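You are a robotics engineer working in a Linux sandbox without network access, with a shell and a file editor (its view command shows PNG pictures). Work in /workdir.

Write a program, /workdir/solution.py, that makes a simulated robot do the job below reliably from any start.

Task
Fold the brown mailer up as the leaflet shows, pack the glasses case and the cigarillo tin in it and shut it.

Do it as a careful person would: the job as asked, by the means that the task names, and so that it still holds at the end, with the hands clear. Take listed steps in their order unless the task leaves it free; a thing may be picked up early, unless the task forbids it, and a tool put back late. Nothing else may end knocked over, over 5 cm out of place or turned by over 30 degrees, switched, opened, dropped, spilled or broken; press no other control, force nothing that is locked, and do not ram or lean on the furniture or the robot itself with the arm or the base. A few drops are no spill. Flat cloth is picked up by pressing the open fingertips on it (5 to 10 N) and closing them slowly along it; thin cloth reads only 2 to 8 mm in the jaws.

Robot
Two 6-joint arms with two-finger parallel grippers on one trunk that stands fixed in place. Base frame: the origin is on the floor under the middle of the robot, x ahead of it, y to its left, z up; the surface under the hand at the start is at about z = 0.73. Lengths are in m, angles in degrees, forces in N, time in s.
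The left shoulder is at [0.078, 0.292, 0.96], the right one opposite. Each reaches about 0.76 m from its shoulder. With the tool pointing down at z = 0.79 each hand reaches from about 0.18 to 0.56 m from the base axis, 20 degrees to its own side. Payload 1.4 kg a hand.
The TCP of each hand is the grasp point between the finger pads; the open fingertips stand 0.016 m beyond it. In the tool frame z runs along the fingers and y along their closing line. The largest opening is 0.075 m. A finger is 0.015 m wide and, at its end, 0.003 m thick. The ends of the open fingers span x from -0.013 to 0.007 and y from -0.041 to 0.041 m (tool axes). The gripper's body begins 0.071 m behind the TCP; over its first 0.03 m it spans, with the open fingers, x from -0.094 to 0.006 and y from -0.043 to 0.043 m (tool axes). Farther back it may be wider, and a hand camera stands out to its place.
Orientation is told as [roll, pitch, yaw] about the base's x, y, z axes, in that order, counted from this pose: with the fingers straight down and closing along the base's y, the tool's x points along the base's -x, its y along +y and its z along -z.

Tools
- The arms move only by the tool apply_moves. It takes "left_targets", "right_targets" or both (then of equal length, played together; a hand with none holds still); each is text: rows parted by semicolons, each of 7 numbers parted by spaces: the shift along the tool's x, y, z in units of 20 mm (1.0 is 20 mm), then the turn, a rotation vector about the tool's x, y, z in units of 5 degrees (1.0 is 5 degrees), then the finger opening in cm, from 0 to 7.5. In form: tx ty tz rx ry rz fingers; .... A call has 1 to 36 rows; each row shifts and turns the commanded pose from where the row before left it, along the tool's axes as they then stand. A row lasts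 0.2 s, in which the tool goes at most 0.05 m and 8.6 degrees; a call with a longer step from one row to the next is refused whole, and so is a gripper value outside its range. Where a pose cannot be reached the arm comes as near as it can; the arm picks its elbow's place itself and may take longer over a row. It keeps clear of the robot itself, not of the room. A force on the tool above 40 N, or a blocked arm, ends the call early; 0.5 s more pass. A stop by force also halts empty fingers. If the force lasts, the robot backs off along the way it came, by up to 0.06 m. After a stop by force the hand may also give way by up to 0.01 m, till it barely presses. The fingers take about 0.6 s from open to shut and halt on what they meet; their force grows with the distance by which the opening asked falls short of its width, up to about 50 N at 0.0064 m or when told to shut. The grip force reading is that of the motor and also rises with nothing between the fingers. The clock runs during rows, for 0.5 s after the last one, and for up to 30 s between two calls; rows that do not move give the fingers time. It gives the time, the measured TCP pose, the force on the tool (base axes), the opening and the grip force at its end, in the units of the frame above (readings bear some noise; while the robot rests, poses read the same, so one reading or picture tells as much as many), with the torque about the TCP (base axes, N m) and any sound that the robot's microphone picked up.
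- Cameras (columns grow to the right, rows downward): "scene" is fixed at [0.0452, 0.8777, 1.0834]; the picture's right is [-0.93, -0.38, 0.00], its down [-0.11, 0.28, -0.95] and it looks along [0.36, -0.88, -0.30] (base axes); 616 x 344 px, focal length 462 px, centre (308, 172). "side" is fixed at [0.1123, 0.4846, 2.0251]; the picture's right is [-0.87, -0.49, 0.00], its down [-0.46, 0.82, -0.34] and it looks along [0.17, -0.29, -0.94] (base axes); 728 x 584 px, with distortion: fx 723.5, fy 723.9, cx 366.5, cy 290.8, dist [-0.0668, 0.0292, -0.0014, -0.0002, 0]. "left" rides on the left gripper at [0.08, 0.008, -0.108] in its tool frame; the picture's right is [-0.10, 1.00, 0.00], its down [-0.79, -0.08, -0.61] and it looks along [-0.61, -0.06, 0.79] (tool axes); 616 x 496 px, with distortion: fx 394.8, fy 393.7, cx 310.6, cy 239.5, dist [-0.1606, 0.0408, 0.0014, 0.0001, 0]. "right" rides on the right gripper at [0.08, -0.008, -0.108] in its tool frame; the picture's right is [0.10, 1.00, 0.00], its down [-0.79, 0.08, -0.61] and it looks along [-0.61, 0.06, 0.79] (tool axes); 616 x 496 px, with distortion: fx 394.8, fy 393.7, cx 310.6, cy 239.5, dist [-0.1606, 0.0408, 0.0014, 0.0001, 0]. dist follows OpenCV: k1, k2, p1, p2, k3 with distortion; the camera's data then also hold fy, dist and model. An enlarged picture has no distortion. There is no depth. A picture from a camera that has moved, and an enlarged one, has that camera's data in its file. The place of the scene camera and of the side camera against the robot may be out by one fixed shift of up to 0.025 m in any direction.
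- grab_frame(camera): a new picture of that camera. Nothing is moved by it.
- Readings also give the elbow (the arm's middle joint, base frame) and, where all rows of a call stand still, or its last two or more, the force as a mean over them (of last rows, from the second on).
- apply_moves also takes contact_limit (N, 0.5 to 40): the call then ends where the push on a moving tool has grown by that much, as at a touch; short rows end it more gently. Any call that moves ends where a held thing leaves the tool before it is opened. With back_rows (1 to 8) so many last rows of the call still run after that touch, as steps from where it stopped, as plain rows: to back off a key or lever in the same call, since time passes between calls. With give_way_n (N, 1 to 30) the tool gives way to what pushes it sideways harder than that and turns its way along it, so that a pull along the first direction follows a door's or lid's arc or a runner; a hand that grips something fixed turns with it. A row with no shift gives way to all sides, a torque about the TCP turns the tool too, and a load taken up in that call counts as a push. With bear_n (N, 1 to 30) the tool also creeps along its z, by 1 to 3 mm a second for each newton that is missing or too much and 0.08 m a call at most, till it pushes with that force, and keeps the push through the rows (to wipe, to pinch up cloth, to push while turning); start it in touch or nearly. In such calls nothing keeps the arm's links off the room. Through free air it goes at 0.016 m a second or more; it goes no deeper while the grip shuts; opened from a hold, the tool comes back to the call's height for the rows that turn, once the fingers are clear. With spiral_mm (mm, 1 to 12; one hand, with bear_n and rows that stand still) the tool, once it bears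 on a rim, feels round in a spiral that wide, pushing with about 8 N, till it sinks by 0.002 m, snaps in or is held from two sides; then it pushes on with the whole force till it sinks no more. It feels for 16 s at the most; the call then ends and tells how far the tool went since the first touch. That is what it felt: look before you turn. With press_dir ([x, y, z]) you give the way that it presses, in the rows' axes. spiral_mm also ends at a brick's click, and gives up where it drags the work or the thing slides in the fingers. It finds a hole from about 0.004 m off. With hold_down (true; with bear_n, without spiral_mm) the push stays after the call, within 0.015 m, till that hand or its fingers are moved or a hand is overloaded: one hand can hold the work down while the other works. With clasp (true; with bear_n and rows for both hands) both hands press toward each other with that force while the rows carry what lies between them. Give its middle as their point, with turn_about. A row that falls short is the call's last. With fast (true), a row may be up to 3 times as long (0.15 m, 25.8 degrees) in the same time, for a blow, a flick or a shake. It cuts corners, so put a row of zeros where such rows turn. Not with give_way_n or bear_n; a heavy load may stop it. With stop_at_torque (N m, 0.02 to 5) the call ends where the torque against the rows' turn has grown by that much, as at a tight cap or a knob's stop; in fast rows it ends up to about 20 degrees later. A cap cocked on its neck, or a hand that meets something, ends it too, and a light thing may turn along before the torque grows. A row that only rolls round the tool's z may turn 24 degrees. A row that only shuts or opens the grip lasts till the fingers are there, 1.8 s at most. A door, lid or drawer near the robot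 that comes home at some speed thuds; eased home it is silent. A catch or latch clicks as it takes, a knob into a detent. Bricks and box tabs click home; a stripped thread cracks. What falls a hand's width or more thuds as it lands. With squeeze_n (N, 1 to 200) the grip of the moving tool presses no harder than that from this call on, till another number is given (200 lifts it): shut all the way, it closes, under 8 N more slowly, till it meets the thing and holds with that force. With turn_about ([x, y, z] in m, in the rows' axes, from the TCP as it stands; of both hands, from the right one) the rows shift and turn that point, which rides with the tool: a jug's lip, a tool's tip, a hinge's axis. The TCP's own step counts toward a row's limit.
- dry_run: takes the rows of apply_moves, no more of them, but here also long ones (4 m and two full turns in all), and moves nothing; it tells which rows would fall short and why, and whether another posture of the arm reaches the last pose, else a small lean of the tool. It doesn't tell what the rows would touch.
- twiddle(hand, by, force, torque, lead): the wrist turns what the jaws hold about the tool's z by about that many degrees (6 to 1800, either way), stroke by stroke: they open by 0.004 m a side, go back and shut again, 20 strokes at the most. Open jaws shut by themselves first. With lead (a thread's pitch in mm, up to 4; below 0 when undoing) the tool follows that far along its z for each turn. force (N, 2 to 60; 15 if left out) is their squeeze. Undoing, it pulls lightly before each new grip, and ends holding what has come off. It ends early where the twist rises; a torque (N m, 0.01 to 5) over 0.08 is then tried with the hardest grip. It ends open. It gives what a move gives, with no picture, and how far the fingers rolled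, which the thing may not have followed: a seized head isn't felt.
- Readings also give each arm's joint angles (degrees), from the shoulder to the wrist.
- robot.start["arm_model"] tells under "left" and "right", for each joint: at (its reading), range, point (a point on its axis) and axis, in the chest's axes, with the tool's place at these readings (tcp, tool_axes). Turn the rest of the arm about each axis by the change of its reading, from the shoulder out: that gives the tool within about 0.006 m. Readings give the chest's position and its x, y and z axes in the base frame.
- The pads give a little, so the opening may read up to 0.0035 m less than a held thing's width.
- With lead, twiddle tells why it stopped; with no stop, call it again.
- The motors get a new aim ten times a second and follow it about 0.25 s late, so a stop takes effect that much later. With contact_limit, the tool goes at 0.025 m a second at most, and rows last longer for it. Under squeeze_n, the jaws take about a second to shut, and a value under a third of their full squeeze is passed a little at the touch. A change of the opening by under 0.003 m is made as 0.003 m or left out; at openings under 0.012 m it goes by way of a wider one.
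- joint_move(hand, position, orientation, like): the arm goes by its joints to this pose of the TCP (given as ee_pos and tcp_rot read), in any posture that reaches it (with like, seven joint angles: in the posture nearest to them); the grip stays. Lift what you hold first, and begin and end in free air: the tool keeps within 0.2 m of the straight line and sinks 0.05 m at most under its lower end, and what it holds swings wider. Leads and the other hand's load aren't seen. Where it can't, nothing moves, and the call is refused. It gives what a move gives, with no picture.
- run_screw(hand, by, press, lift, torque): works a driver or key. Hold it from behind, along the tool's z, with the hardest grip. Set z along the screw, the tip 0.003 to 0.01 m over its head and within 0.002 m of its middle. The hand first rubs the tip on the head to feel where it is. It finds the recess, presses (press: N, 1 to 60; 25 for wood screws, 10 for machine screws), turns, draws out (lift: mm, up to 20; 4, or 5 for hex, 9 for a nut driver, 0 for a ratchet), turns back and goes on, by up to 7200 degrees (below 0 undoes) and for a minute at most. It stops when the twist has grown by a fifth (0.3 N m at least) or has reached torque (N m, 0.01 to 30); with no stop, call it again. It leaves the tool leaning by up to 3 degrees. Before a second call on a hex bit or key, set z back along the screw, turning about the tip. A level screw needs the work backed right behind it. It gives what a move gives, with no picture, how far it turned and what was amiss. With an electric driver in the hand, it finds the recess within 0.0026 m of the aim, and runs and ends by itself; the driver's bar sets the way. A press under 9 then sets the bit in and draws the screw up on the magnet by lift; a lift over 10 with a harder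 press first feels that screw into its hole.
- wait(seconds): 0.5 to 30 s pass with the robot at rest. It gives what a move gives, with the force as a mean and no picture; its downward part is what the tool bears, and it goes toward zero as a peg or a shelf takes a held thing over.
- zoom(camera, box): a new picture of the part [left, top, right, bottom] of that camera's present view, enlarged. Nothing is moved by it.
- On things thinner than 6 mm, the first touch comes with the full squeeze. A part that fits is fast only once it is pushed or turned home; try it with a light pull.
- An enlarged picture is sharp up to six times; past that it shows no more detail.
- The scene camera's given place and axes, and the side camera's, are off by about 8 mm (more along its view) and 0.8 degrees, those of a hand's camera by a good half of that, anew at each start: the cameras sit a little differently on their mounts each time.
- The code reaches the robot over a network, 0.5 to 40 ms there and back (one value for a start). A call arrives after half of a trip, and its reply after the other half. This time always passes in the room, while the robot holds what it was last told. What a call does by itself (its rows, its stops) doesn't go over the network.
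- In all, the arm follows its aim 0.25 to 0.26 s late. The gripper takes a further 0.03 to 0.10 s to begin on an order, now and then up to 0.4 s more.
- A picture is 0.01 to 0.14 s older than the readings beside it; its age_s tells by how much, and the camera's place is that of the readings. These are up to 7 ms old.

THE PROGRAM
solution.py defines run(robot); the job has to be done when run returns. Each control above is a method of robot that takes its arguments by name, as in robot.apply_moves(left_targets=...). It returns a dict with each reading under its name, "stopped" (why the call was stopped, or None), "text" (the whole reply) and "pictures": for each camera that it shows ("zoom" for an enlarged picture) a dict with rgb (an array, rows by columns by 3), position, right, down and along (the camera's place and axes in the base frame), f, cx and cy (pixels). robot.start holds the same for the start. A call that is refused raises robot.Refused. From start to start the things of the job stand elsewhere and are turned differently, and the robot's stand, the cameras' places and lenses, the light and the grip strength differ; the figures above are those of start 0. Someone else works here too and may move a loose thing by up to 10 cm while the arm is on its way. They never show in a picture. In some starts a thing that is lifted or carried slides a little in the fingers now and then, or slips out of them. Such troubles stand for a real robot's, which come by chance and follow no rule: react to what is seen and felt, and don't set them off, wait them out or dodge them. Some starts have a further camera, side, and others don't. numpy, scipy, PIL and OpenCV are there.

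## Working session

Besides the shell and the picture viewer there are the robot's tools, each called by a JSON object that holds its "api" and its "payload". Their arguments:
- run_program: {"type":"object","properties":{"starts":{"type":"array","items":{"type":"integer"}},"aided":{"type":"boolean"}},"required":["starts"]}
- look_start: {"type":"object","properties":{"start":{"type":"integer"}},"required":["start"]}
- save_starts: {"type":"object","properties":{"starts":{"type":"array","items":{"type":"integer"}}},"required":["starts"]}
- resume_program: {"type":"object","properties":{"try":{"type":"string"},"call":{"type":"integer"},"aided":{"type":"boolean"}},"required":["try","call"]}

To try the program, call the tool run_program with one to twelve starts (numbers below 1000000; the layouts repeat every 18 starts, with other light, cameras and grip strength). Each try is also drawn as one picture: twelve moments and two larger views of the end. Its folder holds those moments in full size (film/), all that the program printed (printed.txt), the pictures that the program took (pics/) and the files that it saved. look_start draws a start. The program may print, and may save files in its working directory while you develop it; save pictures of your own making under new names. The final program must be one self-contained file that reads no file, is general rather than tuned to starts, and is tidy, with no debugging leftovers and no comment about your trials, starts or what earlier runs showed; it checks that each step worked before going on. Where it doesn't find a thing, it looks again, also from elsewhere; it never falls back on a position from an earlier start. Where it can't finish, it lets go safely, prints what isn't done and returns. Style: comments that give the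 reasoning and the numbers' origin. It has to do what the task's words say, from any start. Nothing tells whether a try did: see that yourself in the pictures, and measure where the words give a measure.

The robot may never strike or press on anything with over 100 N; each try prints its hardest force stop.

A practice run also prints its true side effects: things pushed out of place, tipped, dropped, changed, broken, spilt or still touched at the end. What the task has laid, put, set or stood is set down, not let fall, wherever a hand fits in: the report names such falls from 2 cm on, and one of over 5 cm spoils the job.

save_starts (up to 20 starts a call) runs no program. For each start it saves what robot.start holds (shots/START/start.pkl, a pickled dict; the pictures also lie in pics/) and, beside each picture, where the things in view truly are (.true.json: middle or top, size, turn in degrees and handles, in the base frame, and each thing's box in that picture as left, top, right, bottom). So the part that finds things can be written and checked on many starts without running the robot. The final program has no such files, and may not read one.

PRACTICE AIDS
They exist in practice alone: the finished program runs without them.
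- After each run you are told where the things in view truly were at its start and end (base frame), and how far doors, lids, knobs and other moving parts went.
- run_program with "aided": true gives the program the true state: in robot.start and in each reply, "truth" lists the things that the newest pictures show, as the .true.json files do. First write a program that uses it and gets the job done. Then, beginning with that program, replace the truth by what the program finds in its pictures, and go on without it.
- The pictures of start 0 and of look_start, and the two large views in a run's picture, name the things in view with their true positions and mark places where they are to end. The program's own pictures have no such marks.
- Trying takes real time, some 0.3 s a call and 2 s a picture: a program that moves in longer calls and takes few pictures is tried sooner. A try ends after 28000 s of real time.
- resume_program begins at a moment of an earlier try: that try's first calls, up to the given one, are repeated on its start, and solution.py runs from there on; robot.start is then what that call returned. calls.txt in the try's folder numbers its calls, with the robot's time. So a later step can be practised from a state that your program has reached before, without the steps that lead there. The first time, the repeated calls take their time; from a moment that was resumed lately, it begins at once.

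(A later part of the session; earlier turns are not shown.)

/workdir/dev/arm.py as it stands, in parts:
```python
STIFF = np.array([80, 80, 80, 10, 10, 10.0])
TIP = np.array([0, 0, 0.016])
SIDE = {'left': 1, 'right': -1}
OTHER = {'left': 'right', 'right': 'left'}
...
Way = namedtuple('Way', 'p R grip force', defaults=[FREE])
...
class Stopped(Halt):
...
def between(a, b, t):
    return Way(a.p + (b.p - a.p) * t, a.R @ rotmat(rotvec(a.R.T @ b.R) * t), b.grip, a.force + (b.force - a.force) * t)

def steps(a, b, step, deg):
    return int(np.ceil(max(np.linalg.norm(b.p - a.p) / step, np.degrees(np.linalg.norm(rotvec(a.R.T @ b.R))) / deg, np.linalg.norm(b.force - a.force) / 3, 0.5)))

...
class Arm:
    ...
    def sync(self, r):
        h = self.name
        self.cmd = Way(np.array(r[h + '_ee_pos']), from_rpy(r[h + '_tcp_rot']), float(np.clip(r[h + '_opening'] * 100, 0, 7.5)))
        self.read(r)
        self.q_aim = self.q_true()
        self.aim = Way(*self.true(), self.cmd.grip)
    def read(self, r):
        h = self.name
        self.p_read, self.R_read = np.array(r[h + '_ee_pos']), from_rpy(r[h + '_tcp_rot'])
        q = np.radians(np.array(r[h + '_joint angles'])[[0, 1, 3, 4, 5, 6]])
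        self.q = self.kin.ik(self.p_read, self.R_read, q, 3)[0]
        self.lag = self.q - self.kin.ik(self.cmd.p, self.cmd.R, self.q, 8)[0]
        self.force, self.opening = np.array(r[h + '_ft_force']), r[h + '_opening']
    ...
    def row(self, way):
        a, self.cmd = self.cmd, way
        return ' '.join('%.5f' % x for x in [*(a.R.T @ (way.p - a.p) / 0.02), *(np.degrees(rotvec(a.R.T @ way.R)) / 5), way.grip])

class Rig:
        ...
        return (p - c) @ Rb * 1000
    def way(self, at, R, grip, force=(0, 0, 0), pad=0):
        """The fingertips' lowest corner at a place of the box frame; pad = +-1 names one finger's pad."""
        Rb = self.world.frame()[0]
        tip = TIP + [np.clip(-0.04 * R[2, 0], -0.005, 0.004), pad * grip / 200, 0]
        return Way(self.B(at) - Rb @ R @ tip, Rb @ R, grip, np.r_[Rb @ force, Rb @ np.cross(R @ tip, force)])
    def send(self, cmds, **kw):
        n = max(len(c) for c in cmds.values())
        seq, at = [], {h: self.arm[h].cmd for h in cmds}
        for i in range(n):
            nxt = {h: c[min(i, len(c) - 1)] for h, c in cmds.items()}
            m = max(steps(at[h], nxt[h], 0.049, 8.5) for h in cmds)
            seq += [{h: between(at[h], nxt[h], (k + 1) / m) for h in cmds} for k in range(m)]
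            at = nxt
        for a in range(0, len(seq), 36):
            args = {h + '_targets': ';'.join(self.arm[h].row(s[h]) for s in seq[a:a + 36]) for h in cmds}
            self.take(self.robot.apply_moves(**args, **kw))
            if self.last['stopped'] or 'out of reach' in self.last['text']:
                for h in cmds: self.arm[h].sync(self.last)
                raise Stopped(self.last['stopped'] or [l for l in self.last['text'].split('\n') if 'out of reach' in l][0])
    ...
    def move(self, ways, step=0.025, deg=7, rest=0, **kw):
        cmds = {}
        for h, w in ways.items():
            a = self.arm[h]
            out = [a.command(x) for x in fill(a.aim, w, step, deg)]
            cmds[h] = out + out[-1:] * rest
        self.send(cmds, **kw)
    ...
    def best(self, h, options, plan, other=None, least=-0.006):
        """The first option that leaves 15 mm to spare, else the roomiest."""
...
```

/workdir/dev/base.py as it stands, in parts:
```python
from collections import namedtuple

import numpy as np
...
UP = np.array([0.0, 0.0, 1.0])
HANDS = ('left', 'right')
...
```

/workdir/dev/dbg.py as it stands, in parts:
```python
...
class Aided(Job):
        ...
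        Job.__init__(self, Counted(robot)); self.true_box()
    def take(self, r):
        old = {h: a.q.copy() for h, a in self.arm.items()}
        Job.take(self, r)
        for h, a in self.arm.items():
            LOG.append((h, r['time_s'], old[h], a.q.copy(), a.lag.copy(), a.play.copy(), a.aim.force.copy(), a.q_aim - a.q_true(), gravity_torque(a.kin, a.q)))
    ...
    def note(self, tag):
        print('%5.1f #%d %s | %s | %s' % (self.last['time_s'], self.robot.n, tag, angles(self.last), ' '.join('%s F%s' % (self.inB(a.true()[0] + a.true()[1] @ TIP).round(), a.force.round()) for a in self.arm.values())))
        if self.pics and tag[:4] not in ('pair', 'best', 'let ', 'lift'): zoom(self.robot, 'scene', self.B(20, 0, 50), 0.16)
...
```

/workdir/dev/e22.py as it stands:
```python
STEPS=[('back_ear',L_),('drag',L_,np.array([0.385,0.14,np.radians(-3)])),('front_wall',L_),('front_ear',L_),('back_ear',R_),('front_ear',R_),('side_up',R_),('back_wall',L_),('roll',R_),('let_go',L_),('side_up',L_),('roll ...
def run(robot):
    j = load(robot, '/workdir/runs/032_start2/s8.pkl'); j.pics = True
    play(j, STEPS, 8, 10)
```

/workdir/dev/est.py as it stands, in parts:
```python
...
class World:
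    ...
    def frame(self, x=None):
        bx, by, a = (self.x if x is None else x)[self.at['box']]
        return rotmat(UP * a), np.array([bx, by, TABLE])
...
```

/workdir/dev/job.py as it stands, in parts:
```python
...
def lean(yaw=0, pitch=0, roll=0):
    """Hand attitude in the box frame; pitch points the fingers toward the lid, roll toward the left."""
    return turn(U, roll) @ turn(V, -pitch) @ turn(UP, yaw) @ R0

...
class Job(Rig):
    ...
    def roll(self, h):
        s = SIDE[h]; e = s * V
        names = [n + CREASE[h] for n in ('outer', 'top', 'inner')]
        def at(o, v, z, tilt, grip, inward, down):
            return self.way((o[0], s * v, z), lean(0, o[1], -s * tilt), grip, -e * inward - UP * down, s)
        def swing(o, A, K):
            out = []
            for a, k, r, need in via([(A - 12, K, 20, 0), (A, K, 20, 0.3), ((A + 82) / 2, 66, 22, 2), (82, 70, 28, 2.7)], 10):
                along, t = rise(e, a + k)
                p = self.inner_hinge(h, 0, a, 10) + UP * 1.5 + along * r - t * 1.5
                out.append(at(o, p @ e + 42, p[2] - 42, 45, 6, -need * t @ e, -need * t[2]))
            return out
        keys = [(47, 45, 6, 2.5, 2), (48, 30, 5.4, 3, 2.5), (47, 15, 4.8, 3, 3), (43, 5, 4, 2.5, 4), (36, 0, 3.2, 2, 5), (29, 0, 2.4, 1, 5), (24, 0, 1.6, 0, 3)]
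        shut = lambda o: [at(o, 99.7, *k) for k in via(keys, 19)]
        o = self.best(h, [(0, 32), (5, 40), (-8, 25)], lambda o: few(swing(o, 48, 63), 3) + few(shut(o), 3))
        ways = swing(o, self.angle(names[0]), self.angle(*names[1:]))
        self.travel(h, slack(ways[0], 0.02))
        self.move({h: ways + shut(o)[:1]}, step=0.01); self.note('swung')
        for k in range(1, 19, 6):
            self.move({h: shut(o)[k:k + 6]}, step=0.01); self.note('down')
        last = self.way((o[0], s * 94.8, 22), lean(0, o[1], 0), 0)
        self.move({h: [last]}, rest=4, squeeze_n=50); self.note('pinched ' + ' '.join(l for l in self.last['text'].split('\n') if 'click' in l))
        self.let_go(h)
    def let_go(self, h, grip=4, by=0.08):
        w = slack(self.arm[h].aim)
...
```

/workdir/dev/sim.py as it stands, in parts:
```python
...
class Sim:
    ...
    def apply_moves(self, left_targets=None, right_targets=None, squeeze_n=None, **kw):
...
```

```bash
cd /workdir && cat dev/sim.py dev/loc.py /tmp/t2.py dev/mk.sh dev/sheet.py
```

```text
"""My own practice model of the cell (from my measurements), with the robot's call interface."""
import mujoco, pickle, json, glob, numpy as np, cv2
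exec(open('/workdir/dev/base.py').read()); exec(open('/workdir/dev/vis.py').read())
from scipy.spatial import ConvexHull
HINGES = NAMES[1:]
LENGTH = dict(front=190, back=190, lid=175, flap=164, fear=62, bear=62, outer=118, top=112, inner=112, wing=105)
LONG = {'front': 'front wall', 'back': 'back wall', 'lid': 'lid', 'flap': 'flap'}
for s_, n_ in (('left', 'L'), ('right', 'R')):
    LONG.update({'fear' + n_: s_ + ' front ear', 'bear' + n_: s_ + ' back ear', 'outer' + n_: s_ + ' outer wall', 'top' + n_: s_ + ' wall top', 'inner' + n_: s_ + ' inner wall', 'wing' + n_: s_ + ' lid wing'})
S = lambda a: ' '.join('%.6g' % x for x in np.ravel(a))
def boxv(x, y, z): return np.array([(a, b, c) for a in x for b in y for c in z], float)
def cyl(c, ax, r, a, b, n=10):
    ax = unit(ax); e = unit(np.cross(ax, [0.3, 0.5, 0.8])); f = np.cross(ax, e)
    return np.array([np.array(c) + ax * t + r * (e * np.cos(k) + f * np.sin(k)) for t in (a, b) for k in np.arange(n) * 2 * np.pi / n])
def finger():
    L = [(16, -6.5, 5.5, 3, 3), (-7, -28.5, 6, 6.5, 5), (-32, -52, 6, 15, 6), (-52, -79, 6, 22, 10)]
    lv = lambda z, a, b, tb, ta: [(a, 0, z), (b, 0, z), (a, ta, z), (b, tb, z)]
    return [np.array(lv(*a) + lv(*b), float) for a, b in zip(L, L[1:])] + [boxv((-94, 6), (0, 24), (-52, -69))]
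class Refused(Exception): pass
class Sim:
    Refused = Refused
    def __init__(self, start=8, box=None, k=0.0026, seed=0, mu=0.5, muf=0.7, err=0.0, neg=60, lock=True):
        st = self.st = pickle.load(open('/workdir/shots/%d/start.pkl' % start, 'rb'))
        T = {}
        for f in glob.glob('/workdir/shots/%d/pics/*.true.json' % start):
            T.update({t['name']: t for t in json.load(open(f))['things']})
        self.rng = rng = np.random.default_rng(seed)
        if 'grey parts board' not in T:
            G_ = [T[n] for n in ('glasses case', 'cigarillo tin') if n in T]
            T['grey parts board'] = dict(centre=[*np.mean([g['centre'][:2] for g in G_], 0), 0.734], size=[0.16, 0.17, 0.008], yaw=G_[0]['yaw'])
        b = T['brown mailer']; box = box or (*b['centre'][:2], b['yaw'] + 90)
        self.kin = {h: Kin(st['arm_model'][h], np.array(st['chest position'])) for h in HANDS}
        self.shape, meshes = {}, []
        def G(name, v, col, extra):
            meshes.append('<mesh name="%s" vertex="%s"/>' % (name, S(v))); self.shape[name] = (np.array(v), col)
            return '<geom name="%s" type="mesh" mesh="%s" %s/>' % (name, name, extra)
        def panel(n):
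            P = PANELS[n]; poly = P['poly'].copy()
            if P['parent']:
                d = np.abs(np.cross(P['axis'], np.c_[poly, 0 * poly[:, 0]] - P['at'])[:, 2])
                out = np.cross(P['axis'], UP)[:2] * -1
                poly[d < 1e-4] += out * 0.001
            if n.startswith('inner'): poly[:, 1] = np.clip(poly[:, 1], -0.2372, 0.2372)
            if n == 'base': poly = poly * [0.98, 0.99]
            v = np.array([(*p, z) for p in poly for z in (-HALF, HALF)])
            col = (110, 160, 205) if not n[:4] in ('fear', 'bear', 'wing') else (90, 190, 190)
            s = G(n, v, col, 'density="170" contype="1" conaffinity="7" friction="%g"' % mu)
            if P['parent']:
                kk = k * LENGTH[n.rstrip('LR')] * rng.uniform(1 - 4 * err * 0.05, 1 + 4 * err * 0.05)
                s = '<joint name="%s" pos="%s" axis="%s" stiffness="%g" damping="%g" armature="2e-5" range="%g 172"/>' % (n, S(P['at']), S(P['axis']), kk, kk * 0.04, -neg) + s
            return s + ''.join('<body name="%s">%s</body>' % (c, panel(c)) for c in NAMES if PANELS[c]['parent'] == n)
        w = '<geom name="table" type="plane" size="2 2 .1" pos="0 0 .73" friction="%g" contype="0" conaffinity="7"/>' % mu
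        w += '<body name="base" pos="%g %g .7315" euler="0 0 %g"><freejoint name="box"/>%s</body>' % (*box, panel('base'))
        for n, col, m in (('grey parts board', (90, 90, 90), 0), ('glasses case', (160, 80, 30), 0.08), ('cigarillo tin', (40, 40, 190), 0.05)):
            t = T[n]; v = boxv(*[(-s / 2, s / 2) for s in t['size']]); key = n.split()[-1]
            w += '<body name="%s" pos="%s" euler="0 0 %g">%s%s</body>' % (key, S(np.array(t['centre']) + [0, 0, 0.0005 * (m > 0)]), t['yaw'], '<freejoint/>' * (m > 0), G(key, v, col, 'mass="%g" friction=".5" contype="1" conaffinity="7"' % (m or 1)))
        w += G('beam', boxv((-0.1, 0.145), (-0.45, 0.45), (0.80, 0.89)), (70, 70, 70), 'contype="0" conaffinity="7"')
        act = eq = ''
        for i, h in enumerate(HANDS):
            K = self.kin[h]; ex = 'mass="0.02" contype="%d" conaffinity="%d" friction="%%g"' % (2 << i, 1 + (4 >> i))
            col = (75, 60, 60) if i == 0 else (60, 60, 80)
            tool = lambda v: K.p0 + np.array(v) / 1000 @ K.R0.T
            cam = boxv(*[(-12.5, 12.5)] * 3) @ turn([0, 1, 0], -38).T + [88, 8 - 16 * i, -118]
            parts = [[], [cyl(K.pt[1], K.pt[2] - K.pt[1], 0.03, 0.05, 0.26, 6)], [cyl(K.pt[3], K.pt[2] - K.pt[3], 0.03, 0.03, 0.22, 6)],
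                     [cyl(K.pt[3], K.ax[3], 0.036, -0.032, 0.032), cyl(K.pt[4], K.ax[4], 0.03, -0.003, 0.052), np.r_[cyl(K.pt[4], K.ax[4], 0.025, -0.005, 0.005), cyl(K.pt[3], K.ax[4], 0.025, 0.02, 0.03)]],
                     [tool(cyl([-44, 0, 0], [0, 0, 1], 29, -130, -192))],
                     [tool(v) for v in (boxv((-90, 4), (-43, 43), (-70, -85)), cyl([-44, 0, 0], [0, 0, 1], 29, -85, -129), boxv((-97, -75), (-13, 13), (-85, -108)), cam, boxv((-20, 80), (-4, 4), (-112, -120)))]]
            s = ''
            for j in range(6):
                kp = (80, 80, 80, 10, 10, 10)[j]; fr = kp * np.radians((0.4, 1.1, 0.75, 0.7, 0.65, 0.6)[j]) * rng.uniform(1 - 0.2 * err, 1 + 0.2 * err)
                s += '<body name="%s%d" gravcomp="1"><inertial pos="%s" mass="%g" diaginertia=".001 .001 .001"/><joint name="%s%d" pos="%s" axis="%s" armature="%g" frictionloss="%g" solreffriction=".004 1" solimpfriction=".9999 .9999 .001"/>' % (
                    h, j, S(K.pt[min(j + 1, 5)]), (0.3, 0.6, 0.5, 0.3, 0.3, 0.4)[j], h, j, S(K.pt[j]), S(K.ax[j]), 0.03 if j < 3 else 0.004, fr)
                s += ''.join(G('%s_%d%d' % (h, j, n), v, col, ex % 0.5) for n, v in enumerate(parts[j]))
                act += '<position joint="%s%d" kp="%g" kv="%g"/>' % (h, j, kp, kp * 0.1)
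            for sg, nm in ((1, 'p'), (-1, 'm')):
                s += '<body name="%sf%s" gravcomp="1"><joint name="%sf%s" type="slide" axis="%s" range="-.001 .0375" armature="1" damping="60"/>' % (h, nm, h, nm, S(sg * K.R0[:, 1]))
                s += ''.join(G('%s_f%s%d' % (h, nm, n), tool(v * [1, sg, 1]), col, ex % muf) for n, v in enumerate(finger())) + '</body>'
            act += '<position joint="%sfp" kp="30000" forcerange="-100 100"/>' % h
            eq += '<joint joint1="%sfp" joint2="%sfm" solref=".004 1" solimp=".999 .999 .001"/>' % (h, h)
            w += s + '</body>' * 6
        for sd in 'LR':
            eq += '<joint name="lock%s" joint1="inner%s" joint2="top%s" polycoef="3.1416 -1 0 0 0" active="false"/><joint name="lockb%s" joint1="outer%s" polycoef="1.5708 0 0 0 0" active="false"/>' % ((sd,) * 5)
        excl = ''.join('<exclude body1="%sfp" body2="%sfm"/>' % (h, h) for h in HANDS) + ''.join('<exclude body1="outer%s" body2="inner%s"/>' % (s, s) for s in '')
        xml = '<mujoco><option timestep=".002" integrator="implicitfast" cone="elliptic" impratio="10" tolerance="1e-7"/><default><geom solref=".005 1" solimp=".995 .999 .001"/></default><asset>%s</asset><worldbody>%s</worldbody><actuator>%s</actuator><equality>%s</equality><contact>%s</contact></mujoco>' % (''.join(meshes), w, act, eq, excl)
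        m = self.m = mujoco.MjModel.from_xml_string(xml); d = self.d = mujoco.MjData(m)
        adr = lambda n: m.joint(n).qposadr[0]
        self.hq = np.array([adr(n) for n in HINGES]); self.k0 = m.jnt_stiffness[[m.joint(n).id for n in HINGES]].copy(); self.hj = [m.joint(n).id for n in HINGES]; self.peak = np.zeros(16); self.relax = np.zeros(16)
        self.jq = {h: [adr('%s%d' % (h, j)) for j in range(6)] for h in HANDS}; self.fq = {h: [adr(h + 'fp'), adr(h + 'fm')] for h in HANDS}
        self.off = {h: np.zeros(6) for h in HANDS}
        self.cmd, self.qc, self.grip, self.squeeze = {}, {}, {}, {h: 50 for h in HANDS}
        for i, h in enumerate(HANDS):
            K = self.kin[h]; self.qc[h] = K.at.copy(); self.cmd[h] = K.fk(K.at)[:2]; self.grip[h] = 0.075
            d.qpos[self.fq[h]] = 0.0375; d.ctrl[7 * i + 6] = 0.0375
        self.faces = {}
        for n, (v, col) in self.shape.items():
            H = ConvexHull(v); fs = []
            for e in np.unique(np.round(H.equations, 4), axis=0):
                p = v[np.abs(v @ e[:3] + e[3]) < 1.5e-4]; c = p - p.mean(0)
                if len(p) < 3: continue
                a = unit(c[0]); fs.append((p[np.argsort(np.arctan2(c @ np.cross(e[:3], a), c @ a))], e[:3]))
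            self.faces[n] = fs
        self.gname = [m.geom(i).name for i in range(m.ngeom)]
        self.lock, self.frames, self.every, self.touch, self.sound = lock, [], None, {}, []
        self.advance(0.1); self.start = dict(self.reply(), arm_model=st['arm_model'], pictures={}, **{'chest position': st['chest position']})
    def __getstate__(self): return vars(self)
    def advance(self, T, aim=None):
        m, d = self.m, self.d; n = max(1, int(round(T / 0.02))); c0 = d.ctrl.copy()
        for k in range(n):
            for i, h in enumerate(HANDS):
                if aim and h in aim: d.ctrl[7 * i:7 * i + 6] = c0[7 * i:7 * i + 6] + (aim[h] - self.kin[h].at + self.off[h] - c0[7 * i:7 * i + 6]) * (k + 1) / n
                now = d.qpos[self.fq[h][0]]; g = self.grip[h] / 2 - 0.0005 * (self.grip[h] == 0); c = d.ctrl[7 * i + 6]
                d.ctrl[7 * i + 6] = max(np.clip(g, c - 0.0013, c + 0.0013), now - 2 * self.squeeze[h] / 30000 - (0.0003 if d.qvel[m.joint(h + 'fp').dofadr[0]] < -0.003 else 0))
            mujoco.mj_step(m, d, 10)
            th = np.degrees(d.qpos[self.hq]); rest = np.degrees(m.qpos_spring[self.hq])
            self.peak = np.maximum(self.peak, np.abs(th))
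            fwd = np.maximum(27.5, 0.47 * self.peak); e = th - rest
            new = np.clip(rest, th - fwd, th + 27.5); e = th - new
            new += (np.maximum(e - 0.87 * fwd, 0) + np.minimum(e + 0.85 * 27.5, 0)) * 0.02 / 1.7
            m.qpos_spring[self.hq] = np.radians(new); m.jnt_stiffness[self.hj] = self.k0 * 27.5 / fwd
            A = dict(zip(HINGES, th))
            for sd in 'LR':
                if self.lock and not d.eq_active[m.equality('lock' + sd).id] and abs(A['outer' + sd] - 90) < 6 and A['outer' + sd] + A['top' + sd] + A['inner' + sd] > 266:
                    d.eq_active[[m.equality('lock' + sd).id, m.equality('lockb' + sd).id]] = 1; self.sound.append('click')
            if k % 5 == 0:
                f = np.zeros(6); tot = {}
                for ci in np.nonzero((m.geom_contype[d.contact.geom1] > 1) | (m.geom_contype[d.contact.geom2] > 1) | (m.geom_bodyid[d.contact.geom1] > 1))[0]:
                    c = d.contact[ci]; mujoco.mj_contactForce(m, d, ci, f)
                    key = tuple(sorted((self.gname[c.geom1], self.gname[c.geom2]))); tot[key] = tot.get(key, 0) + f[0]
                for key, v in tot.items():
                    if v > 0.05: self.touch[key] = max(self.touch.get(key, 0), v)
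            if self.every and int(round(d.time / 0.02)) % int(self.every / 0.02) == 0: self.frames.append(self.snap())
    def snap(self, tag=''): return (self.d.time, self.d.xpos.copy(), self.d.xmat.copy(), tag)
    def angles(self): return dict(zip(HINGES, np.degrees(self.d.qpos[self.hq])))
    def pose(self, name='base'):
        b = self.d.body(name); R = b.xmat.reshape(3, 3)
        return b.xpos.copy(), np.degrees(np.arctan2(R[1, 0], R[0, 0])), np.degrees(np.arccos(min(1, R[2, 2])))
    def touched(self):
        s = ' '.join('%s/%s:%.1f' % (*k, v) for k, v in self.touch.items()).replace('left_', 'L').replace('right_', 'R'); self.touch = {}
        return s
    def reply(self, text='', stopped=None):
        r = dict(time_s=self.d.time, text=text + ' '.join(self.sound), stopped=stopped, pictures={}); self.sound = []
        for i, h in enumerate(HANDS):
            K = self.kin[h]; q = self.d.qpos[self.jq[h]] + K.at - self.off[h]; p, R, J = K.jac(q)
            w = -np.linalg.solve(J.T, self.d.actuator_force[7 * i:7 * i + 6])
            r.update({h + '_ee_pos': p, h + '_tcp_rot': to_rpy(R), h + '_ft_force': w[:3], h + '_opening': max(0, self.d.qpos[self.fq[h]].sum()), h + '_grasp_force': max(0, -self.d.actuator_force[7 * i + 6] / 2),
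                      h + '_joint angles': np.degrees(np.insert(q, 2, 0))})
        p, yaw, tilt = self.pose()
        r['truth'] = [dict(name='brown mailer', centre=list(np.round(p, 4)), yaw=round(yaw - 90, 1), tilt=round(tilt, 1))] + [dict(name='brown mailer ' + LONG[n], now=a, centre=[0, 0, 0], local=1) for n, a in self.angles().items()]
        for n, full in (('case', 'glasses case'), ('tin', 'cigarillo tin')):
            p, yaw, tilt = self.pose(n); r['truth'].append(dict(name=full, centre=list(p), yaw=yaw, tilt=tilt))
        return r
    def apply_moves(self, left_targets=None, right_targets=None, squeeze_n=None, **kw):
        rows = {h: np.array([r.split() for r in t.split(';')], float) for h, t in zip(HANDS, (left_targets, right_targets)) if t}
        text = ''
        for h in rows:
            if squeeze_n: self.squeeze[h] = min(50, squeeze_n)
        for i in range(len(next(iter(rows.values())))):
            aim = {}
            for h, r in rows.items():
                p, R = self.cmd[h]; self.cmd[h] = (p + R @ r[i, :3] * 0.02, R @ rotmat(np.radians(r[i, 3:6] * 5)))
                aim[h], e = self.kin[h].ik(*self.cmd[h], self.qc[h], 10); self.qc[h] = aim[h]; self.grip[h] = r[i, 6] / 100
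                if e > 0.003: text = h + ' hand out of reach'
            self.advance(0.2, aim)
        self.advance(0.5)
        return self.reply(text)
    def wait(self, seconds):
        self.advance(seconds); return self.reply()
    def draw(self, fr, eye, at, half, size=300):
        """Orthographic z-buffer drawing."""
        z = unit(np.array(at) - eye); x = unit(np.cross(z, UP if abs(z[2]) < 0.99 else [1, 0, 0])); C = np.stack([x, np.cross(z, x), z], 1); s = size / 2 / half
        im = np.full((size, size, 3), 235, np.uint8); zb = np.full((size, size), 1e9, np.float32)
        for n, fs in self.faces.items():
            b = self.m.geom(n).bodyid[0]; R, t = fr[2][b].reshape(3, 3), fr[1][b]
            if n == 'beam' or n[-3:] in ('_10', '_20'): continue
            for p, nr in fs:
                nc = R @ nr @ C
                if nc[2] > -0.02: continue
                P = (p @ R.T + t - at) @ C * s + [size / 2, size / 2, 0]
                lo = np.clip(np.floor(P[:, :2].min(0)).astype(int), 0, size); hi = np.clip(np.ceil(P[:, :2].max(0)).astype(int) + 1, 0, size)
                if (hi <= lo).any(): continue
                mk = np.zeros((hi[1] - lo[1], hi[0] - lo[0]), np.uint8); q = np.round((P[:, :2] - lo) * 16).astype(np.int32)
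                cv2.fillConvexPoly(mk, q, 1, shift=4); cv2.polylines(mk, [q], True, 2, shift=4)
                D = np.clip(P[0, 2] - (nc[0] * (np.arange(lo[0], hi[0])[None] - P[0, 0]) + nc[1] * (np.arange(lo[1], hi[1])[:, None] - P[0, 1])) / nc[2], P[:, 2].min(), P[:, 2].max())
                Z, I = zb[lo[1]:hi[1], lo[0]:hi[0]], im[lo[1]:hi[1], lo[0]:hi[0]]
                k = (mk > 0) & (D < Z); Z[k] = D[k]; col = np.array(self.shape[n][1]) * (0.85 + 0.35 * abs(R @ nr @ unit([-0.4, 0.3, 0.85]))) * (1.5 if '_' in n else 1)
                I[k] = np.minimum(col, 255); I[k & (mk == 2)] = col * 0.45
        cv2.putText(im, '%.1f %s' % (fr[0], fr[3]), (2, 12), 0, 0.42, (0, 0, 200), 1)
        return im
    def film(self, frames, views=((-1, 0.7, 0.7),), at=(0, 0, 0.06), half=0.2, cols=6, size=260, path='/workdir/pics/a.png'):
        b = self.m.body('base').id; rows = []
        for a in range(0, len(frames), cols):
            for e in views:
                r = []
                for fr in frames[a:a + cols]:
                    R = frames[0][2][b].reshape(3, 3); R = rotmat(UP * np.arctan2(R[1, 0], R[0, 0])); c = np.r_[frames[0][1][b][:2], 0.73] + R @ at
                    r.append(self.draw(fr, c + R @ e, c, half, size))
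                rows.append(np.hstack(r + [r[0] * 0] * (cols - len(r))))
        cv2.imwrite(path, np.vstack(rows))
import sys, time, copy, pickle, traceback
sys.path.insert(0, '/workdir/dev')
from sim import Sim
for f in 'base vis body est arm job'.split(): exec(compile(open('/workdir/dev/%s.py' % f).read(), f, 'exec'))
np.set_printoptions(precision=1, suppress=True, linewidth=220)
LAG_GAIN = np.zeros(6); FLEX = 0
class Loc(Job):
    quiet = False
    def __init__(self, sim, err=0):
        Job.__init__(self, sim); self.err = err
        for h in HANDS:
            self.world.x[self.world.at[h]] = 0; self.arm[h].sync(sim.start)
            sim.off[h] = err * np.radians([0.12, 0.12, 0.15, 0.25, 0.25, 0.6]) * sim.rng.normal(size=6)
        self.look()
    def look(self, h=None, *a, **k):
        s, W = self.robot, self.world
        p, yaw, tilt = s.pose(); n = s.rng.normal
        W.x[W.at['box']] = [p[0] + n() * self.err * 0.0006, p[1] + n() * self.err * 0.0006, np.radians(yaw + n() * self.err * 0.4)]
        W.x[W.at['fold']] = np.radians([a + (abs(a) > 3) * n() * self.err * 2 for a in s.angles().values()])
    def note(self, tag):
        s = self.robot; p, yaw, tilt = s.pose(); s.frames.append(s.snap(tag[:30]))
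        for k in [k for k in s.touch if k[0] == 'board' and k[1] in ('case', 'tin')]: del s.touch[k]
        t = s.touched()
        if not self.quiet: print('%5.1f %s | %s | box %.0f %.0f %.1f t%.0f | %s' % (s.d.time, tag, ' '.join('%s=%.0f' % (n, a) for n, a in s.angles().items() if abs(a) > 1.5), p[0] * 1000, p[1] * 1000, yaw, tilt, t))
def keep(j, name): pickle.dump(j, open('/tmp/%s.pkl' % name, 'wb'))
def back(name):
    j = pickle.load(open('/tmp/%s.pkl' % name, 'rb')); j.robot.frames = []; return j
def attempt(f):
    try: f()
    except Halt as e: print('HALT', e)
def why(j, h, ways, other=None):
    kin = j.arm[h].kin; q = kin.guess(ways[0].p)
    for w in ways:
        q, err = kin.ik(w.p, w.R, q); b = balls(kin, q, w.grip)
        print('  ', h, j.inB(w.p), 'err %.3f' % err, np.degrees(q).round(), 'beam %.3f' % off_box(b[:, :3], b[:, 3], *BEAM), 'card %.3f' % j.world.off_card(b), '' if other is None else 'other %.3f' % apart(b, other))
import mujoco
def contacts(j, pat):
    s = j.robot; f = np.zeros(6); out = []
    for i, c in enumerate(s.d.contact):
        n = s.gname[c.geom1] + '/' + s.gname[c.geom2]
        if pat in n:
            mujoco.mj_contactForce(s.m, s.d, i, f)
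            if f[0] > 0.02: out.append('%s at %s n%s N%.1f T%.1f' % (n, j.inB(c.pos), (c.frame[:3] @ j.world.frame()[0] * 10).round(), f[0], np.hypot(f[1], f[2])))
    return '; '.join(out)
def trace(j, fn, t0=0, t1=1e9):
    s = j.robot
    def adv(T, aim=None):
        Sim.advance(s, T, aim)
        if t0 <= s.d.time <= t1: print('   %.1f' % s.d.time, fn())
    s.advance = adv
exec(open('/workdir/dev/loc.py').read())
import sys
L,R_='left','right'
steps_=[('back_ear',L),('drag',L,np.array([0.385,0.14,np.radians(-3)])),('front_wall',L),('front_ear',L),('back_ear',R_),('front_ear',R_),('side_up',R_),('back_wall',L),('roll',R_),('let_go',L),('side_up',L),('roll',L)]
k0=int(sys.argv[1]) if len(sys.argv)>1 else 0
j=Loc(Sim(2)) if k0==0 else back('a%d'%k0); s=j.robot
def go():
    for k,(f,*a) in list(enumerate(steps_))[k0:]:
        print('--',k,f,a[0]); getattr(j,f)(*a); keep(j,'a%d'%(k+1))
attempt(go)
s.film(([f for f in s.frames if f[3][:4] in ('over','astr','rest','up','held','swun','down','pinc','free')]+[s.snap()])[-12:],half=0.22)
#!/bin/bash
cd /workdir/dev; cat "$@" > ../solution.py; python3 -m py_compile ../solution.py
import sys,glob,cv2,numpy as np
# usage: sheet.py runprefix cols width pattern [slice]
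d=sorted(glob.glob('/workdir/runs/%s*'%sys.argv[1]))[-1]
cols=int(sys.argv[2]); w=int(sys.argv[3])
fs=[f for f in sorted(glob.glob(d+'/'+(sys.argv[4] if len(sys.argv)>4 else 'pics/*.png'))) if '/000_' not in f]
if len(sys.argv)>5: fs=eval('fs[%s]'%sys.argv[5])
ims=[]
for f in fs:
    im=cv2.imread(f); im=cv2.resize(im,(w,int(im.shape[0]*w/im.shape[1])),interpolation=cv2.INTER_AREA)
    im=(255*(im/255.)**0.75).astype(np.uint8)
    cv2.putText(im,f.split('/')[-1][:-4],(3,14),0,0.5,(0,0,255),1); ims.append(im)
rows=[]
for i in range(0,len(ims),cols):
    r=ims[i:i+cols]; h=max(x.shape[0] for x in r)
    r=[np.pad(x,((0,h-x.shape[0]),(0,0),(0,0))) for x in r]+[np.zeros((h,w,3),np.uint8)]*(cols-len(r))
    rows.append(np.hstack(r))
cv2.imwrite('/workdir/pics/a.png',np.vstack(rows)); print(d,len(fs))
```

```bash
cd /workdir/dev && python3 - <<'E'
import re
s=open('arm.py').read()
s=s.replace('''    def way(self, at, R, grip, force=(0, 0, 0), pad=0):
        """The fingertips' lowest corner at a place of the box frame; pad = +-1 names one finger's pad."""
        Rb = self.world.frame()[0]
        tip = TIP + [np.clip(-0.04 * R[2, 0], -0.005, 0.004), pad * grip / 200, 0]
''','''    def way(self, at, R, grip, force=(0, 0, 0), pad=0, tip=None):
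        """The fingertips' lowest corner at a place of the box frame; pad = +-1 names one finger's pad."""
        Rb = self.world.frame()[0]
        if tip is None: tip = TIP + [np.clip(-0.04 * R[2, 0], -0.005, 0.004), pad * grip / 200, 0]
''')
s=s.replace("TIP = np.array([0, 0, 0.016])","TIP = np.array([0, 0, 0.016])\nHEEL = np.array([0.006, 0, -0.071])")
open('arm.py','w').write(s)
s=open('job.py').read()
s=s.replace("o = self.best(h, [(0, 32), (5, 40), (-8, 25)]","o = self.best(h, [(15, 40), (20, 46), (5, 32)]")
s=s.replace('''        last = self.way((o[0], s * 94.8, 22), lean(0, o[1], 0), 0)
        self.move({h: [last]}, rest=4, squeeze_n=50); self.note('pinched ' + ' '.join(l for l in self.last['text'].split('\\n') if 'click' in l))
''','''        heel = lambda z, f: self.way((-36, s * 94.8, z), lean(0, 47, 0), 0, -f * UP, tip=HEEL)
        self.move({h: [heel(82, 0)._replace(grip=1.6)]}, step=0.01)
        self.move({h: [heel(82, 0)]}, rest=3, squeeze_n=8); self.note('pinched')
        for f in (10, 18, 26):
            self.move({h: [heel(71, f)]}, step=0.004, rest=2); self.note('pressed ' + ' '.join(l for l in self.last['text'].split('\\n') if 'click' in l))
            if 'click' in self.last['text']: break
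''')
open('job.py','w').write(s)
E
./mk.sh base.py vis.py body.py est.py arm.py job.py dbg.py e22.py
```

```text
(no output)
```

{"api": "resume_program", "payload": {"try": "032_start2", "call": 171, "aided": true}}

```text
start 2: the program ran to its end; ended at 274 s after 7 calls; force stops 0; side effects: parcel left back ear is still touched; parcel right side is still touched; parcel right inner is still touched; picture: runs/034_start2/film.png
truly, at the start (base frame, m): brown mailer middle [0.346, 0.14, 0.731], turned -106.0 degrees; glasses case middle [0.405, -0.208, 0.748], turned -117.0 degrees; brown mailer inside top [0.35, 0.138, 0.733], turned -106.0 degrees; cigarillo tin middle [0.483, -0.248, 0.747], turned -117.0 degrees; brown mailer left outer wall middle [0.383, 0.267, 0.731], turned to -0.0 degrees (shut 90.0, open 0.0); brown mailer front wall middle [0.257, 0.165, 0.731], turned to 0.0 degrees (shut 90.0, open 0.0); brown mailer left front ear middle [0.291, 0.281, 0.731], turned to -0.0 degrees (shut 90.0, open 0.0); brown mailer back wall middle [0.435, 0.114, 0.731], turned to -0.0 degrees (shut 90.0, open 0.0); brown mailer left wall top middle [0.393, 0.303, 0.731], turned to 0.0 degrees (shut 90.0, open 0.0); brown mailer left back ear middle [0.468, 0.231, 0.731], turned to 0.0 degrees (shut 90.0, open 0.0); brown mailer left inner wall middle [0.403, 0.338, 0.731], turned to 0.0 degrees (shut 90.0, open 0.0); brown mailer right outer wall middle [0.309, 0.012, 0.731], turned to -0.0 degrees (shut 90.0, open 0.0); brown mailer right front ear middle [0.224, 0.048, 0.731], turned to -0.0 degrees (shut 90.0, open 0.0); brown mailer right back ear middle [0.4, -0.002, 0.731], turned to 0.0 degrees (shut 90.0, open 0.0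); brown mailer lid middle [0.523, 0.088, 0.731], turned to -0.0 degrees (shut 90.0, open 0.0); brown mailer left lid wing middle [0.554, 0.196, 0.731], turned to 0.0 degrees (shut 90.0, open 0.0)
truly, at the end (base frame, m): brown mailer middle [0.378, 0.145, 0.731], turned -93.0 degrees; glasses case middle [0.405, -0.208, 0.748], turned -117.0 degrees; cigarillo tin middle [0.483, -0.248, 0.747], turned -117.0 degrees; brown mailer right inner wall middle [0.374, 0.068, 0.777], turned to 123.2 degrees (shut 90.0, open 0.0); brown mailer left back ear middle [0.418, 0.238, 0.766], turned to 90.6 degrees (shut 90.0, open 0.0); brown mailer right outer wall middle [0.372, 0.047, 0.766], turned to 90.1 degrees (shut 90.0, open 0.0); brown mailer right wall top middle [0.373, 0.049, 0.803], turned to 25.5 degrees (shut 90.0, open 0.0); brown mailer right back ear middle [0.407, 0.049, 0.766], turned to 89.7 degrees (shut 90.0, open 0.0); brown mailer right front ear middle [0.333, 0.053, 0.769], turned to 89.7 degrees (shut 90.0, open 0.0); brown mailer left outer wall middle [0.386, 0.278, 0.732], turned to 0.1 degrees (shut 90.0, open 0.0); brown mailer left front ear middle [0.344, 0.246, 0.769], turned to 82.2 degrees (shut 90.0, open 0.0); brown mailer left wall top middle [0.388, 0.315, 0.732], turned to -0.0 degrees (shut 90.0, open 0.0); brown mailer left lid wing middle [0.453, 0.254, 0.857], turned to 0.0 degrees (shut 90.0, open 0.0); brown mailer back wall middle [0.439, 0.142, 0.766], turned to 86.6 degrees (shut 90.0, open 0.0); brown mailer right lid wing middle [0.44, 0.029, 0.857], turned to 0.0 degrees (shut 90.0, open 0.0); brown mailer front wall middle [0.312, 0.149, 0.765], turned to 78.1 degrees (shut 90.0, open 0.0)
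truly, parts that move: brown mailer left outer wall turns from 90 (shut) to 0 (open) degrees: -0 at the start, -0 to 0.1 on the way, 0.1 at the end; brown mailer front wall turns from 90 (shut) to 0 (open) degrees: 0 at the start, 0 to 78.6 on the way, 78.1 at the end; brown mailer left front ear turns from 90 (shut) to 0 (open) degrees: -0 at the start, -0 to 82.2 on the way, 82.2 at the end; brown mailer back wall turns from 90 (shut) to 0 (open) degrees: -0 at the start, -0 to 86.8 on the way, 86.6 at the end; brown mailer left wall top turns from 90 (shut) to 0 (open) degrees: 0 at the start, 0 to 0 on the way, -0 at the end; brown mailer left back ear turns from 90 (shut) to 0 (open) degrees: 0 at the start, 0 to 90.6 on the way, 90.6 at the end; brown mailer left inner wall turns from 90 (shut) to 0 (open) degrees: 0 at the start, 0 to 0 on the way, -0 at the end; brown mailer right outer wall turns from 90 (shut) to 0 (open) degrees: -0 at the start, -0 to 90.4 on the way, 90.1 at the end
-- 8 roll right
261.3 #171 best 0.040 (15, 40) | bearL=90 fearL=82 lid=-2 back=87 front=79 fearR=81 box [0.379, 0.143, 0.731] -3.0 t0 | [34. 94. 33.] F[ 1. -1.  6.] [ -4.  -8. 116.] F[-1.  0. -1.]
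269.1 #173 swung | topR=7 bearL=90 innerR=74 outerR=90 bearR=90 fearR=90 fearL=82 back=87 box [0.379, 0.143, 0.731] -3.0 t0 | [34. 94. 34.] F[ 1. -1.  5.] [ 13. -79.  63.] F[-2. -5.  2.]
270.9 #175 down | innerR=107 bearL=90 topR=13 outerR=90 bearR=90 fearR=90 fearL=82 back=87 box [0.378, 0.145, 0.731] -3.0 t0 | [34. 96. 34.] F[0. 1. 8.] [ 14. -74.  50.] F[-1. -5.  3.]
HALT Stopped('stopped in row 6 (right hand): the held thing left the tool; the commanded pose is now the measured one') 
274.2 #177 halt | innerR=123 bearL=91 outerR=90 topR=26 bearR=90 fearR=90 fearL=82 back=87 box [0.378, 0.145, 0.731] -3.0 t0 | [35. 96. 35.] F[-1.  0.  2.] [ 15. -79.  37.] F[-1. -0.  3.]
```

```bash
cd /workdir/dev && python3 - <<'E'
s=open('arm.py').read()
a=s.index("    def send(self, cmds"); b=s.index("    def take(self, r):")
s=s[:a]+'''    def send(self, cmds, carrying=False, **kw):
        todo = [{h: c[min(i, len(c) - 1)] for h, c in cmds.items()} for i in range(max(map(len, cmds.values())))]
        while todo:
            seq, at = [], {h: self.arm[h].cmd for h in HANDS}
            for nxt in todo:
                m = max(steps(at[h], nxt[h], 0.049, 8.5) for h in nxt)
                seq += [{h: between(at[h], nxt[h], (k + 1) / m) for h in nxt} for k in range(m)]
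                at = nxt
            idle = {h: self.arm[h].cmd for h in HANDS if h not in seq[0]}
            self.take(self.robot.apply_moves(**{h + '_targets': ';'.join(self.arm[h].row(s[h]) for s in seq[:36]) for h in seq[0]}, **kw))
            todo, why = seq[36:], self.last['stopped'] or ''.join(l for l in self.last['text'].split('\\n') if 'out of reach' in l)
            if 'left the tool' in why and not carrying:
                # Card that slides between the jaws passes for a lost load; the stop has reset both commands.
                for a in self.arm.values(): a.cmd = Way(a.p_read, a.R_read, a.cmd.grip)
                todo = [{**idle, **s} for s in seq[int(re.search(r'row (\\d+)', why).group(1)) - 1:]]
            elif why:
                for a in self.arm.values(): a.sync(self.last)
                raise Stopped(why)
'''+s[b:]
open('arm.py','w').write(s)
s=open('base.py').read()
s=s.replace("from collections import namedtuple\n","import re\nfrom collections import namedtuple\n")
open('base.py','w').write(s)
E
./mk.sh base.py vis.py body.py est.py arm.py job.py dbg.py e22.py; tail -5 ../runs/034_start2/calls.txt | cut -c1-300
```

```text
174 269.1 s zoom
175 270.9 s apply_moves
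176 270.9 s zoom
177 274.2 s apply_moves
178 274.2 s zoom
```

{"api": "resume_program", "payload": {"try": "032_start2", "call": 171, "aided": true}}

```text
start 2: the program ran to its end; ended at 292 s after 27 calls; force stops 0; side effects: parcel right side is still touched; parcel right inner is still touched; picture: runs/035_start2/film.png
truly, at the start (base frame, m): brown mailer middle [0.346, 0.14, 0.731], turned -106.0 degrees; glasses case middle [0.405, -0.208, 0.748], turned -117.0 degrees; brown mailer inside top [0.35, 0.138, 0.733], turned -106.0 degrees; cigarillo tin middle [0.483, -0.248, 0.747], turned -117.0 degrees; brown mailer left outer wall middle [0.383, 0.267, 0.731], turned to -0.0 degrees (shut 90.0, open 0.0); brown mailer front wall middle [0.257, 0.165, 0.731], turned to 0.0 degrees (shut 90.0, open 0.0); brown mailer left front ear middle [0.291, 0.281, 0.731], turned to -0.0 degrees (shut 90.0, open 0.0); brown mailer back wall middle [0.435, 0.114, 0.731], turned to -0.0 degrees (shut 90.0, open 0.0); brown mailer left wall top middle [0.393, 0.303, 0.731], turned to 0.0 degrees (shut 90.0, open 0.0); brown mailer left back ear middle [0.468, 0.231, 0.731], turned to 0.0 degrees (shut 90.0, open 0.0); brown mailer left inner wall middle [0.403, 0.338, 0.731], turned to 0.0 degrees (shut 90.0, open 0.0); brown mailer right outer wall middle [0.309, 0.012, 0.731], turned to -0.0 degrees (shut 90.0, open 0.0); brown mailer right front ear middle [0.224, 0.048, 0.731], turned to -0.0 degrees (shut 90.0, open 0.0); brown mailer right back ear middle [0.4, -0.002, 0.731], turned to 0.0 degrees (shut 90.0, open 0.0); brown mailer lid middle [0.523, 0.088, 0.731], turned to -0.0 degrees (shut 90.0, open 0.0); brown mailer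 left lid wing middle [0.554, 0.196, 0.731], turned to 0.0 degrees (shut 90.0, open 0.0)
truly, at the end (base frame, m): brown mailer middle [0.379, 0.145, 0.731], turned -92.0 degrees; glasses case middle [0.405, -0.208, 0.748], turned -117.0 degrees; cigarillo tin middle [0.483, -0.248, 0.747], turned -117.0 degrees; brown mailer right front ear middle [0.338, 0.051, 0.768], turned to 87.3 degrees (shut 90.0, open 0.0); brown mailer right wall top middle [0.375, 0.036, 0.802], turned to 33.3 degrees (shut 90.0, open 0.0); brown mailer right inner wall middle [0.376, 0.069, 0.795], turned to 83.6 degrees (shut 90.0, open 0.0); brown mailer right outer wall middle [0.375, 0.041, 0.765], turned to 79.3 degrees (shut 90.0, open 0.0); brown mailer left front ear middle [0.345, 0.245, 0.768], turned to 82.1 degrees (shut 90.0, open 0.0); brown mailer right back ear middle [0.413, 0.048, 0.768], turned to 87.2 degrees (shut 90.0, open 0.0); brown mailer left back ear middle [0.421, 0.24, 0.768], turned to 86.6 degrees (shut 90.0, open 0.0); brown mailer front wall middle [0.315, 0.148, 0.765], turned to 81.6 degrees (shut 90.0, open 0.0); brown mailer left outer wall middle [0.384, 0.278, 0.732], turned to 0.0 degrees (shut 90.0, open 0.0); brown mailer left lid wing middle [0.464, 0.254, 0.855], turned to 0.0 degrees (shut 90.0, open 0.0); brown mailer left wall top middle [0.386, 0.315, 0.732], turned to -0.0 degrees (shut 90.0, open 0.0); brown mailer right lid wing middle [0.456, 0.03, 0.855], turned to 0.0 degrees (shut 90.0, open 0.0); brown mailer lid middle [0.46, 0.142, 0.855], turned to -3.1 degrees (shut 90.0, open 0.0)
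truly, parts that move: brown mailer left outer wall turns from 90 (shut) to 0 (open) degrees: -0 at the start, -0 to 0.1 on the way, 0 at the end; brown mailer front wall turns from 90 (shut) to 0 (open) degrees: 0 at the start, 0 to 81.6 on the way, 81.6 at the end; brown mailer left front ear turns from 90 (shut) to 0 (open) degrees: -0 at the start, -0 to 82.2 on the way, 82.1 at the end; brown mailer back wall turns from 90 (shut) to 0 (open) degrees: -0 at the start, -0 to 86.8 on the way, 81.4 at the end; brown mailer left wall top turns from 90 (shut) to 0 (open) degrees: 0 at the start, 0 to 0 on the way, -0 at the end; brown mailer left back ear turns from 90 (shut) to 0 (open) degrees: 0 at the start, 0 to 90.7 on the way, 86.6 at the end; brown mailer left inner wall turns from 90 (shut) to 0 (open) degrees: 0 at the start, 0 to 0 on the way, -0 at the end; brown mailer right outer wall turns from 90 (shut) to 0 (open) degrees: -0 at the start, -0 to 90.4 on the way, 79.3 at the end
-- 8 roll right
261.3 #171 best 0.040 (15, 40) | bearL=90 fearL=82 lid=-2 back=87 front=79 fearR=81 box [0.379, 0.143, 0.731] -3.0 t0 | [34. 94. 33.] F[ 1. -1.  6.] [ -4.  -8. 116.] F[-1.  0. -1.]
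269.2 #173 swung | topR=7 bearL=90 innerR=74 outerR=90 bearR=90 fearR=90 fearL=82 back=87 box [0.379, 0.143, 0.731] -3.0 t0 | [34. 94. 34.] F[-0. -1.  7.] [ 14. -79.  63.] F[-2. -5.  3.]
271.0 #175 down | innerR=109 bearL=90 topR=13 outerR=90 bearR=90 fearR=90 fearL=82 back=87 box [0.378, 0.145, 0.731] -3.0 t0 | [34. 96. 34.] F[0. 1. 8.] [ 14. -74.  49.] F[-1. -5.  3.]
274.5 #178 down | innerR=126 bearL=91 outerR=90 topR=22 bearR=90 fearR=90 fearL=82 back=87 box [0.378, 0.146, 0.731] -3.0 t0 | [33. 94. 34.] F[2. 1. 5.] [ 15. -79.  40.] F[-2. -5.  6.]
276.3 #180 down | innerR=124 bearL=91 outerR=90 topR=34 bearR=90 fearR=90 fearL=82 back=87 box [0.378, 0.146, 0.731] -3.0 t0 | [33. 94. 33.] F[-1.  1.  8.] [ 15. -83.  36.] F[-4. -1. 10.]
278.6 #183 pinched | innerR=123 outerR=90 bearL=89 bearR=90 topR=42 fearR=90 fearL=82 back=86 box [0.381, 0.144, 0.731] -1.0 t0 | [33. 95. 33.] F[1. 1. 7.] [ 22. -87.  33.] F[-3. -1.  7.]
280.3 #185 pressed  | innerR=122 outerR=90 bearL=89 bearR=90 topR=45 fearR=90 fearL=82 back=86 box [0.381, 0.144, 0.731] -1.0 t0 | [33. 95. 33.] F[1. 1. 4.] [ 25. -85.  28.] F[-4. -1. 19.]
282.6 #187 pressed  | innerR=122 outerR=90 bearL=89 bearR=90 topR=51 fearR=90 fearL=82 back=86 box [0.381, 0.144, 0.731] -1.0 t0 | [33. 95. 33.] F[2. 1. 7.] [ 23. -89.  26.] F[-6. -0. 28.]
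284.6 #189 pressed  | outerR=90 innerR=121 bearL=89 bearR=90 topR=57 fearR=90 fearL=82 back=86 box [0.381, 0.144, 0.731] -1.0 t0 | [33. 95. 33.] F[1. 1. 6.] [ 22. -92.  21.] F[-7. -2. 34.]
288.9 #193 free | bearL=90 fearR=87 topR=34 innerR=84 fearL=82 outerR=80 bearR=89 back=86 front=82 box [0.379, 0.145, 0.731] -2.0 t0 | [34. 92. 34.] F[ 0. -0.  8.] [-32. -87.  71.] F[ 1.  3. -0.]
SAVED s9 at call 194
-- 9 let_go left
292.2 #197 free | fearR=87 topR=33 innerR=84 outerR=79 fearL=82 bearR=87 bearL=87 front=82 lid=-3 box [0.379, 0.145, 0.731] -2.0 t0 | [-17.  90.  96.] F[ 1.  0. -0.] [-32. -88.  72.] F[2. 3. 0.]
SAVED s10 at call 198
```

```bash
cd /workdir && python3 dev/sheet.py 035 3 520 'pics/*.png' '0:9'
```

```text
/workdir/runs/035_start2 9
```

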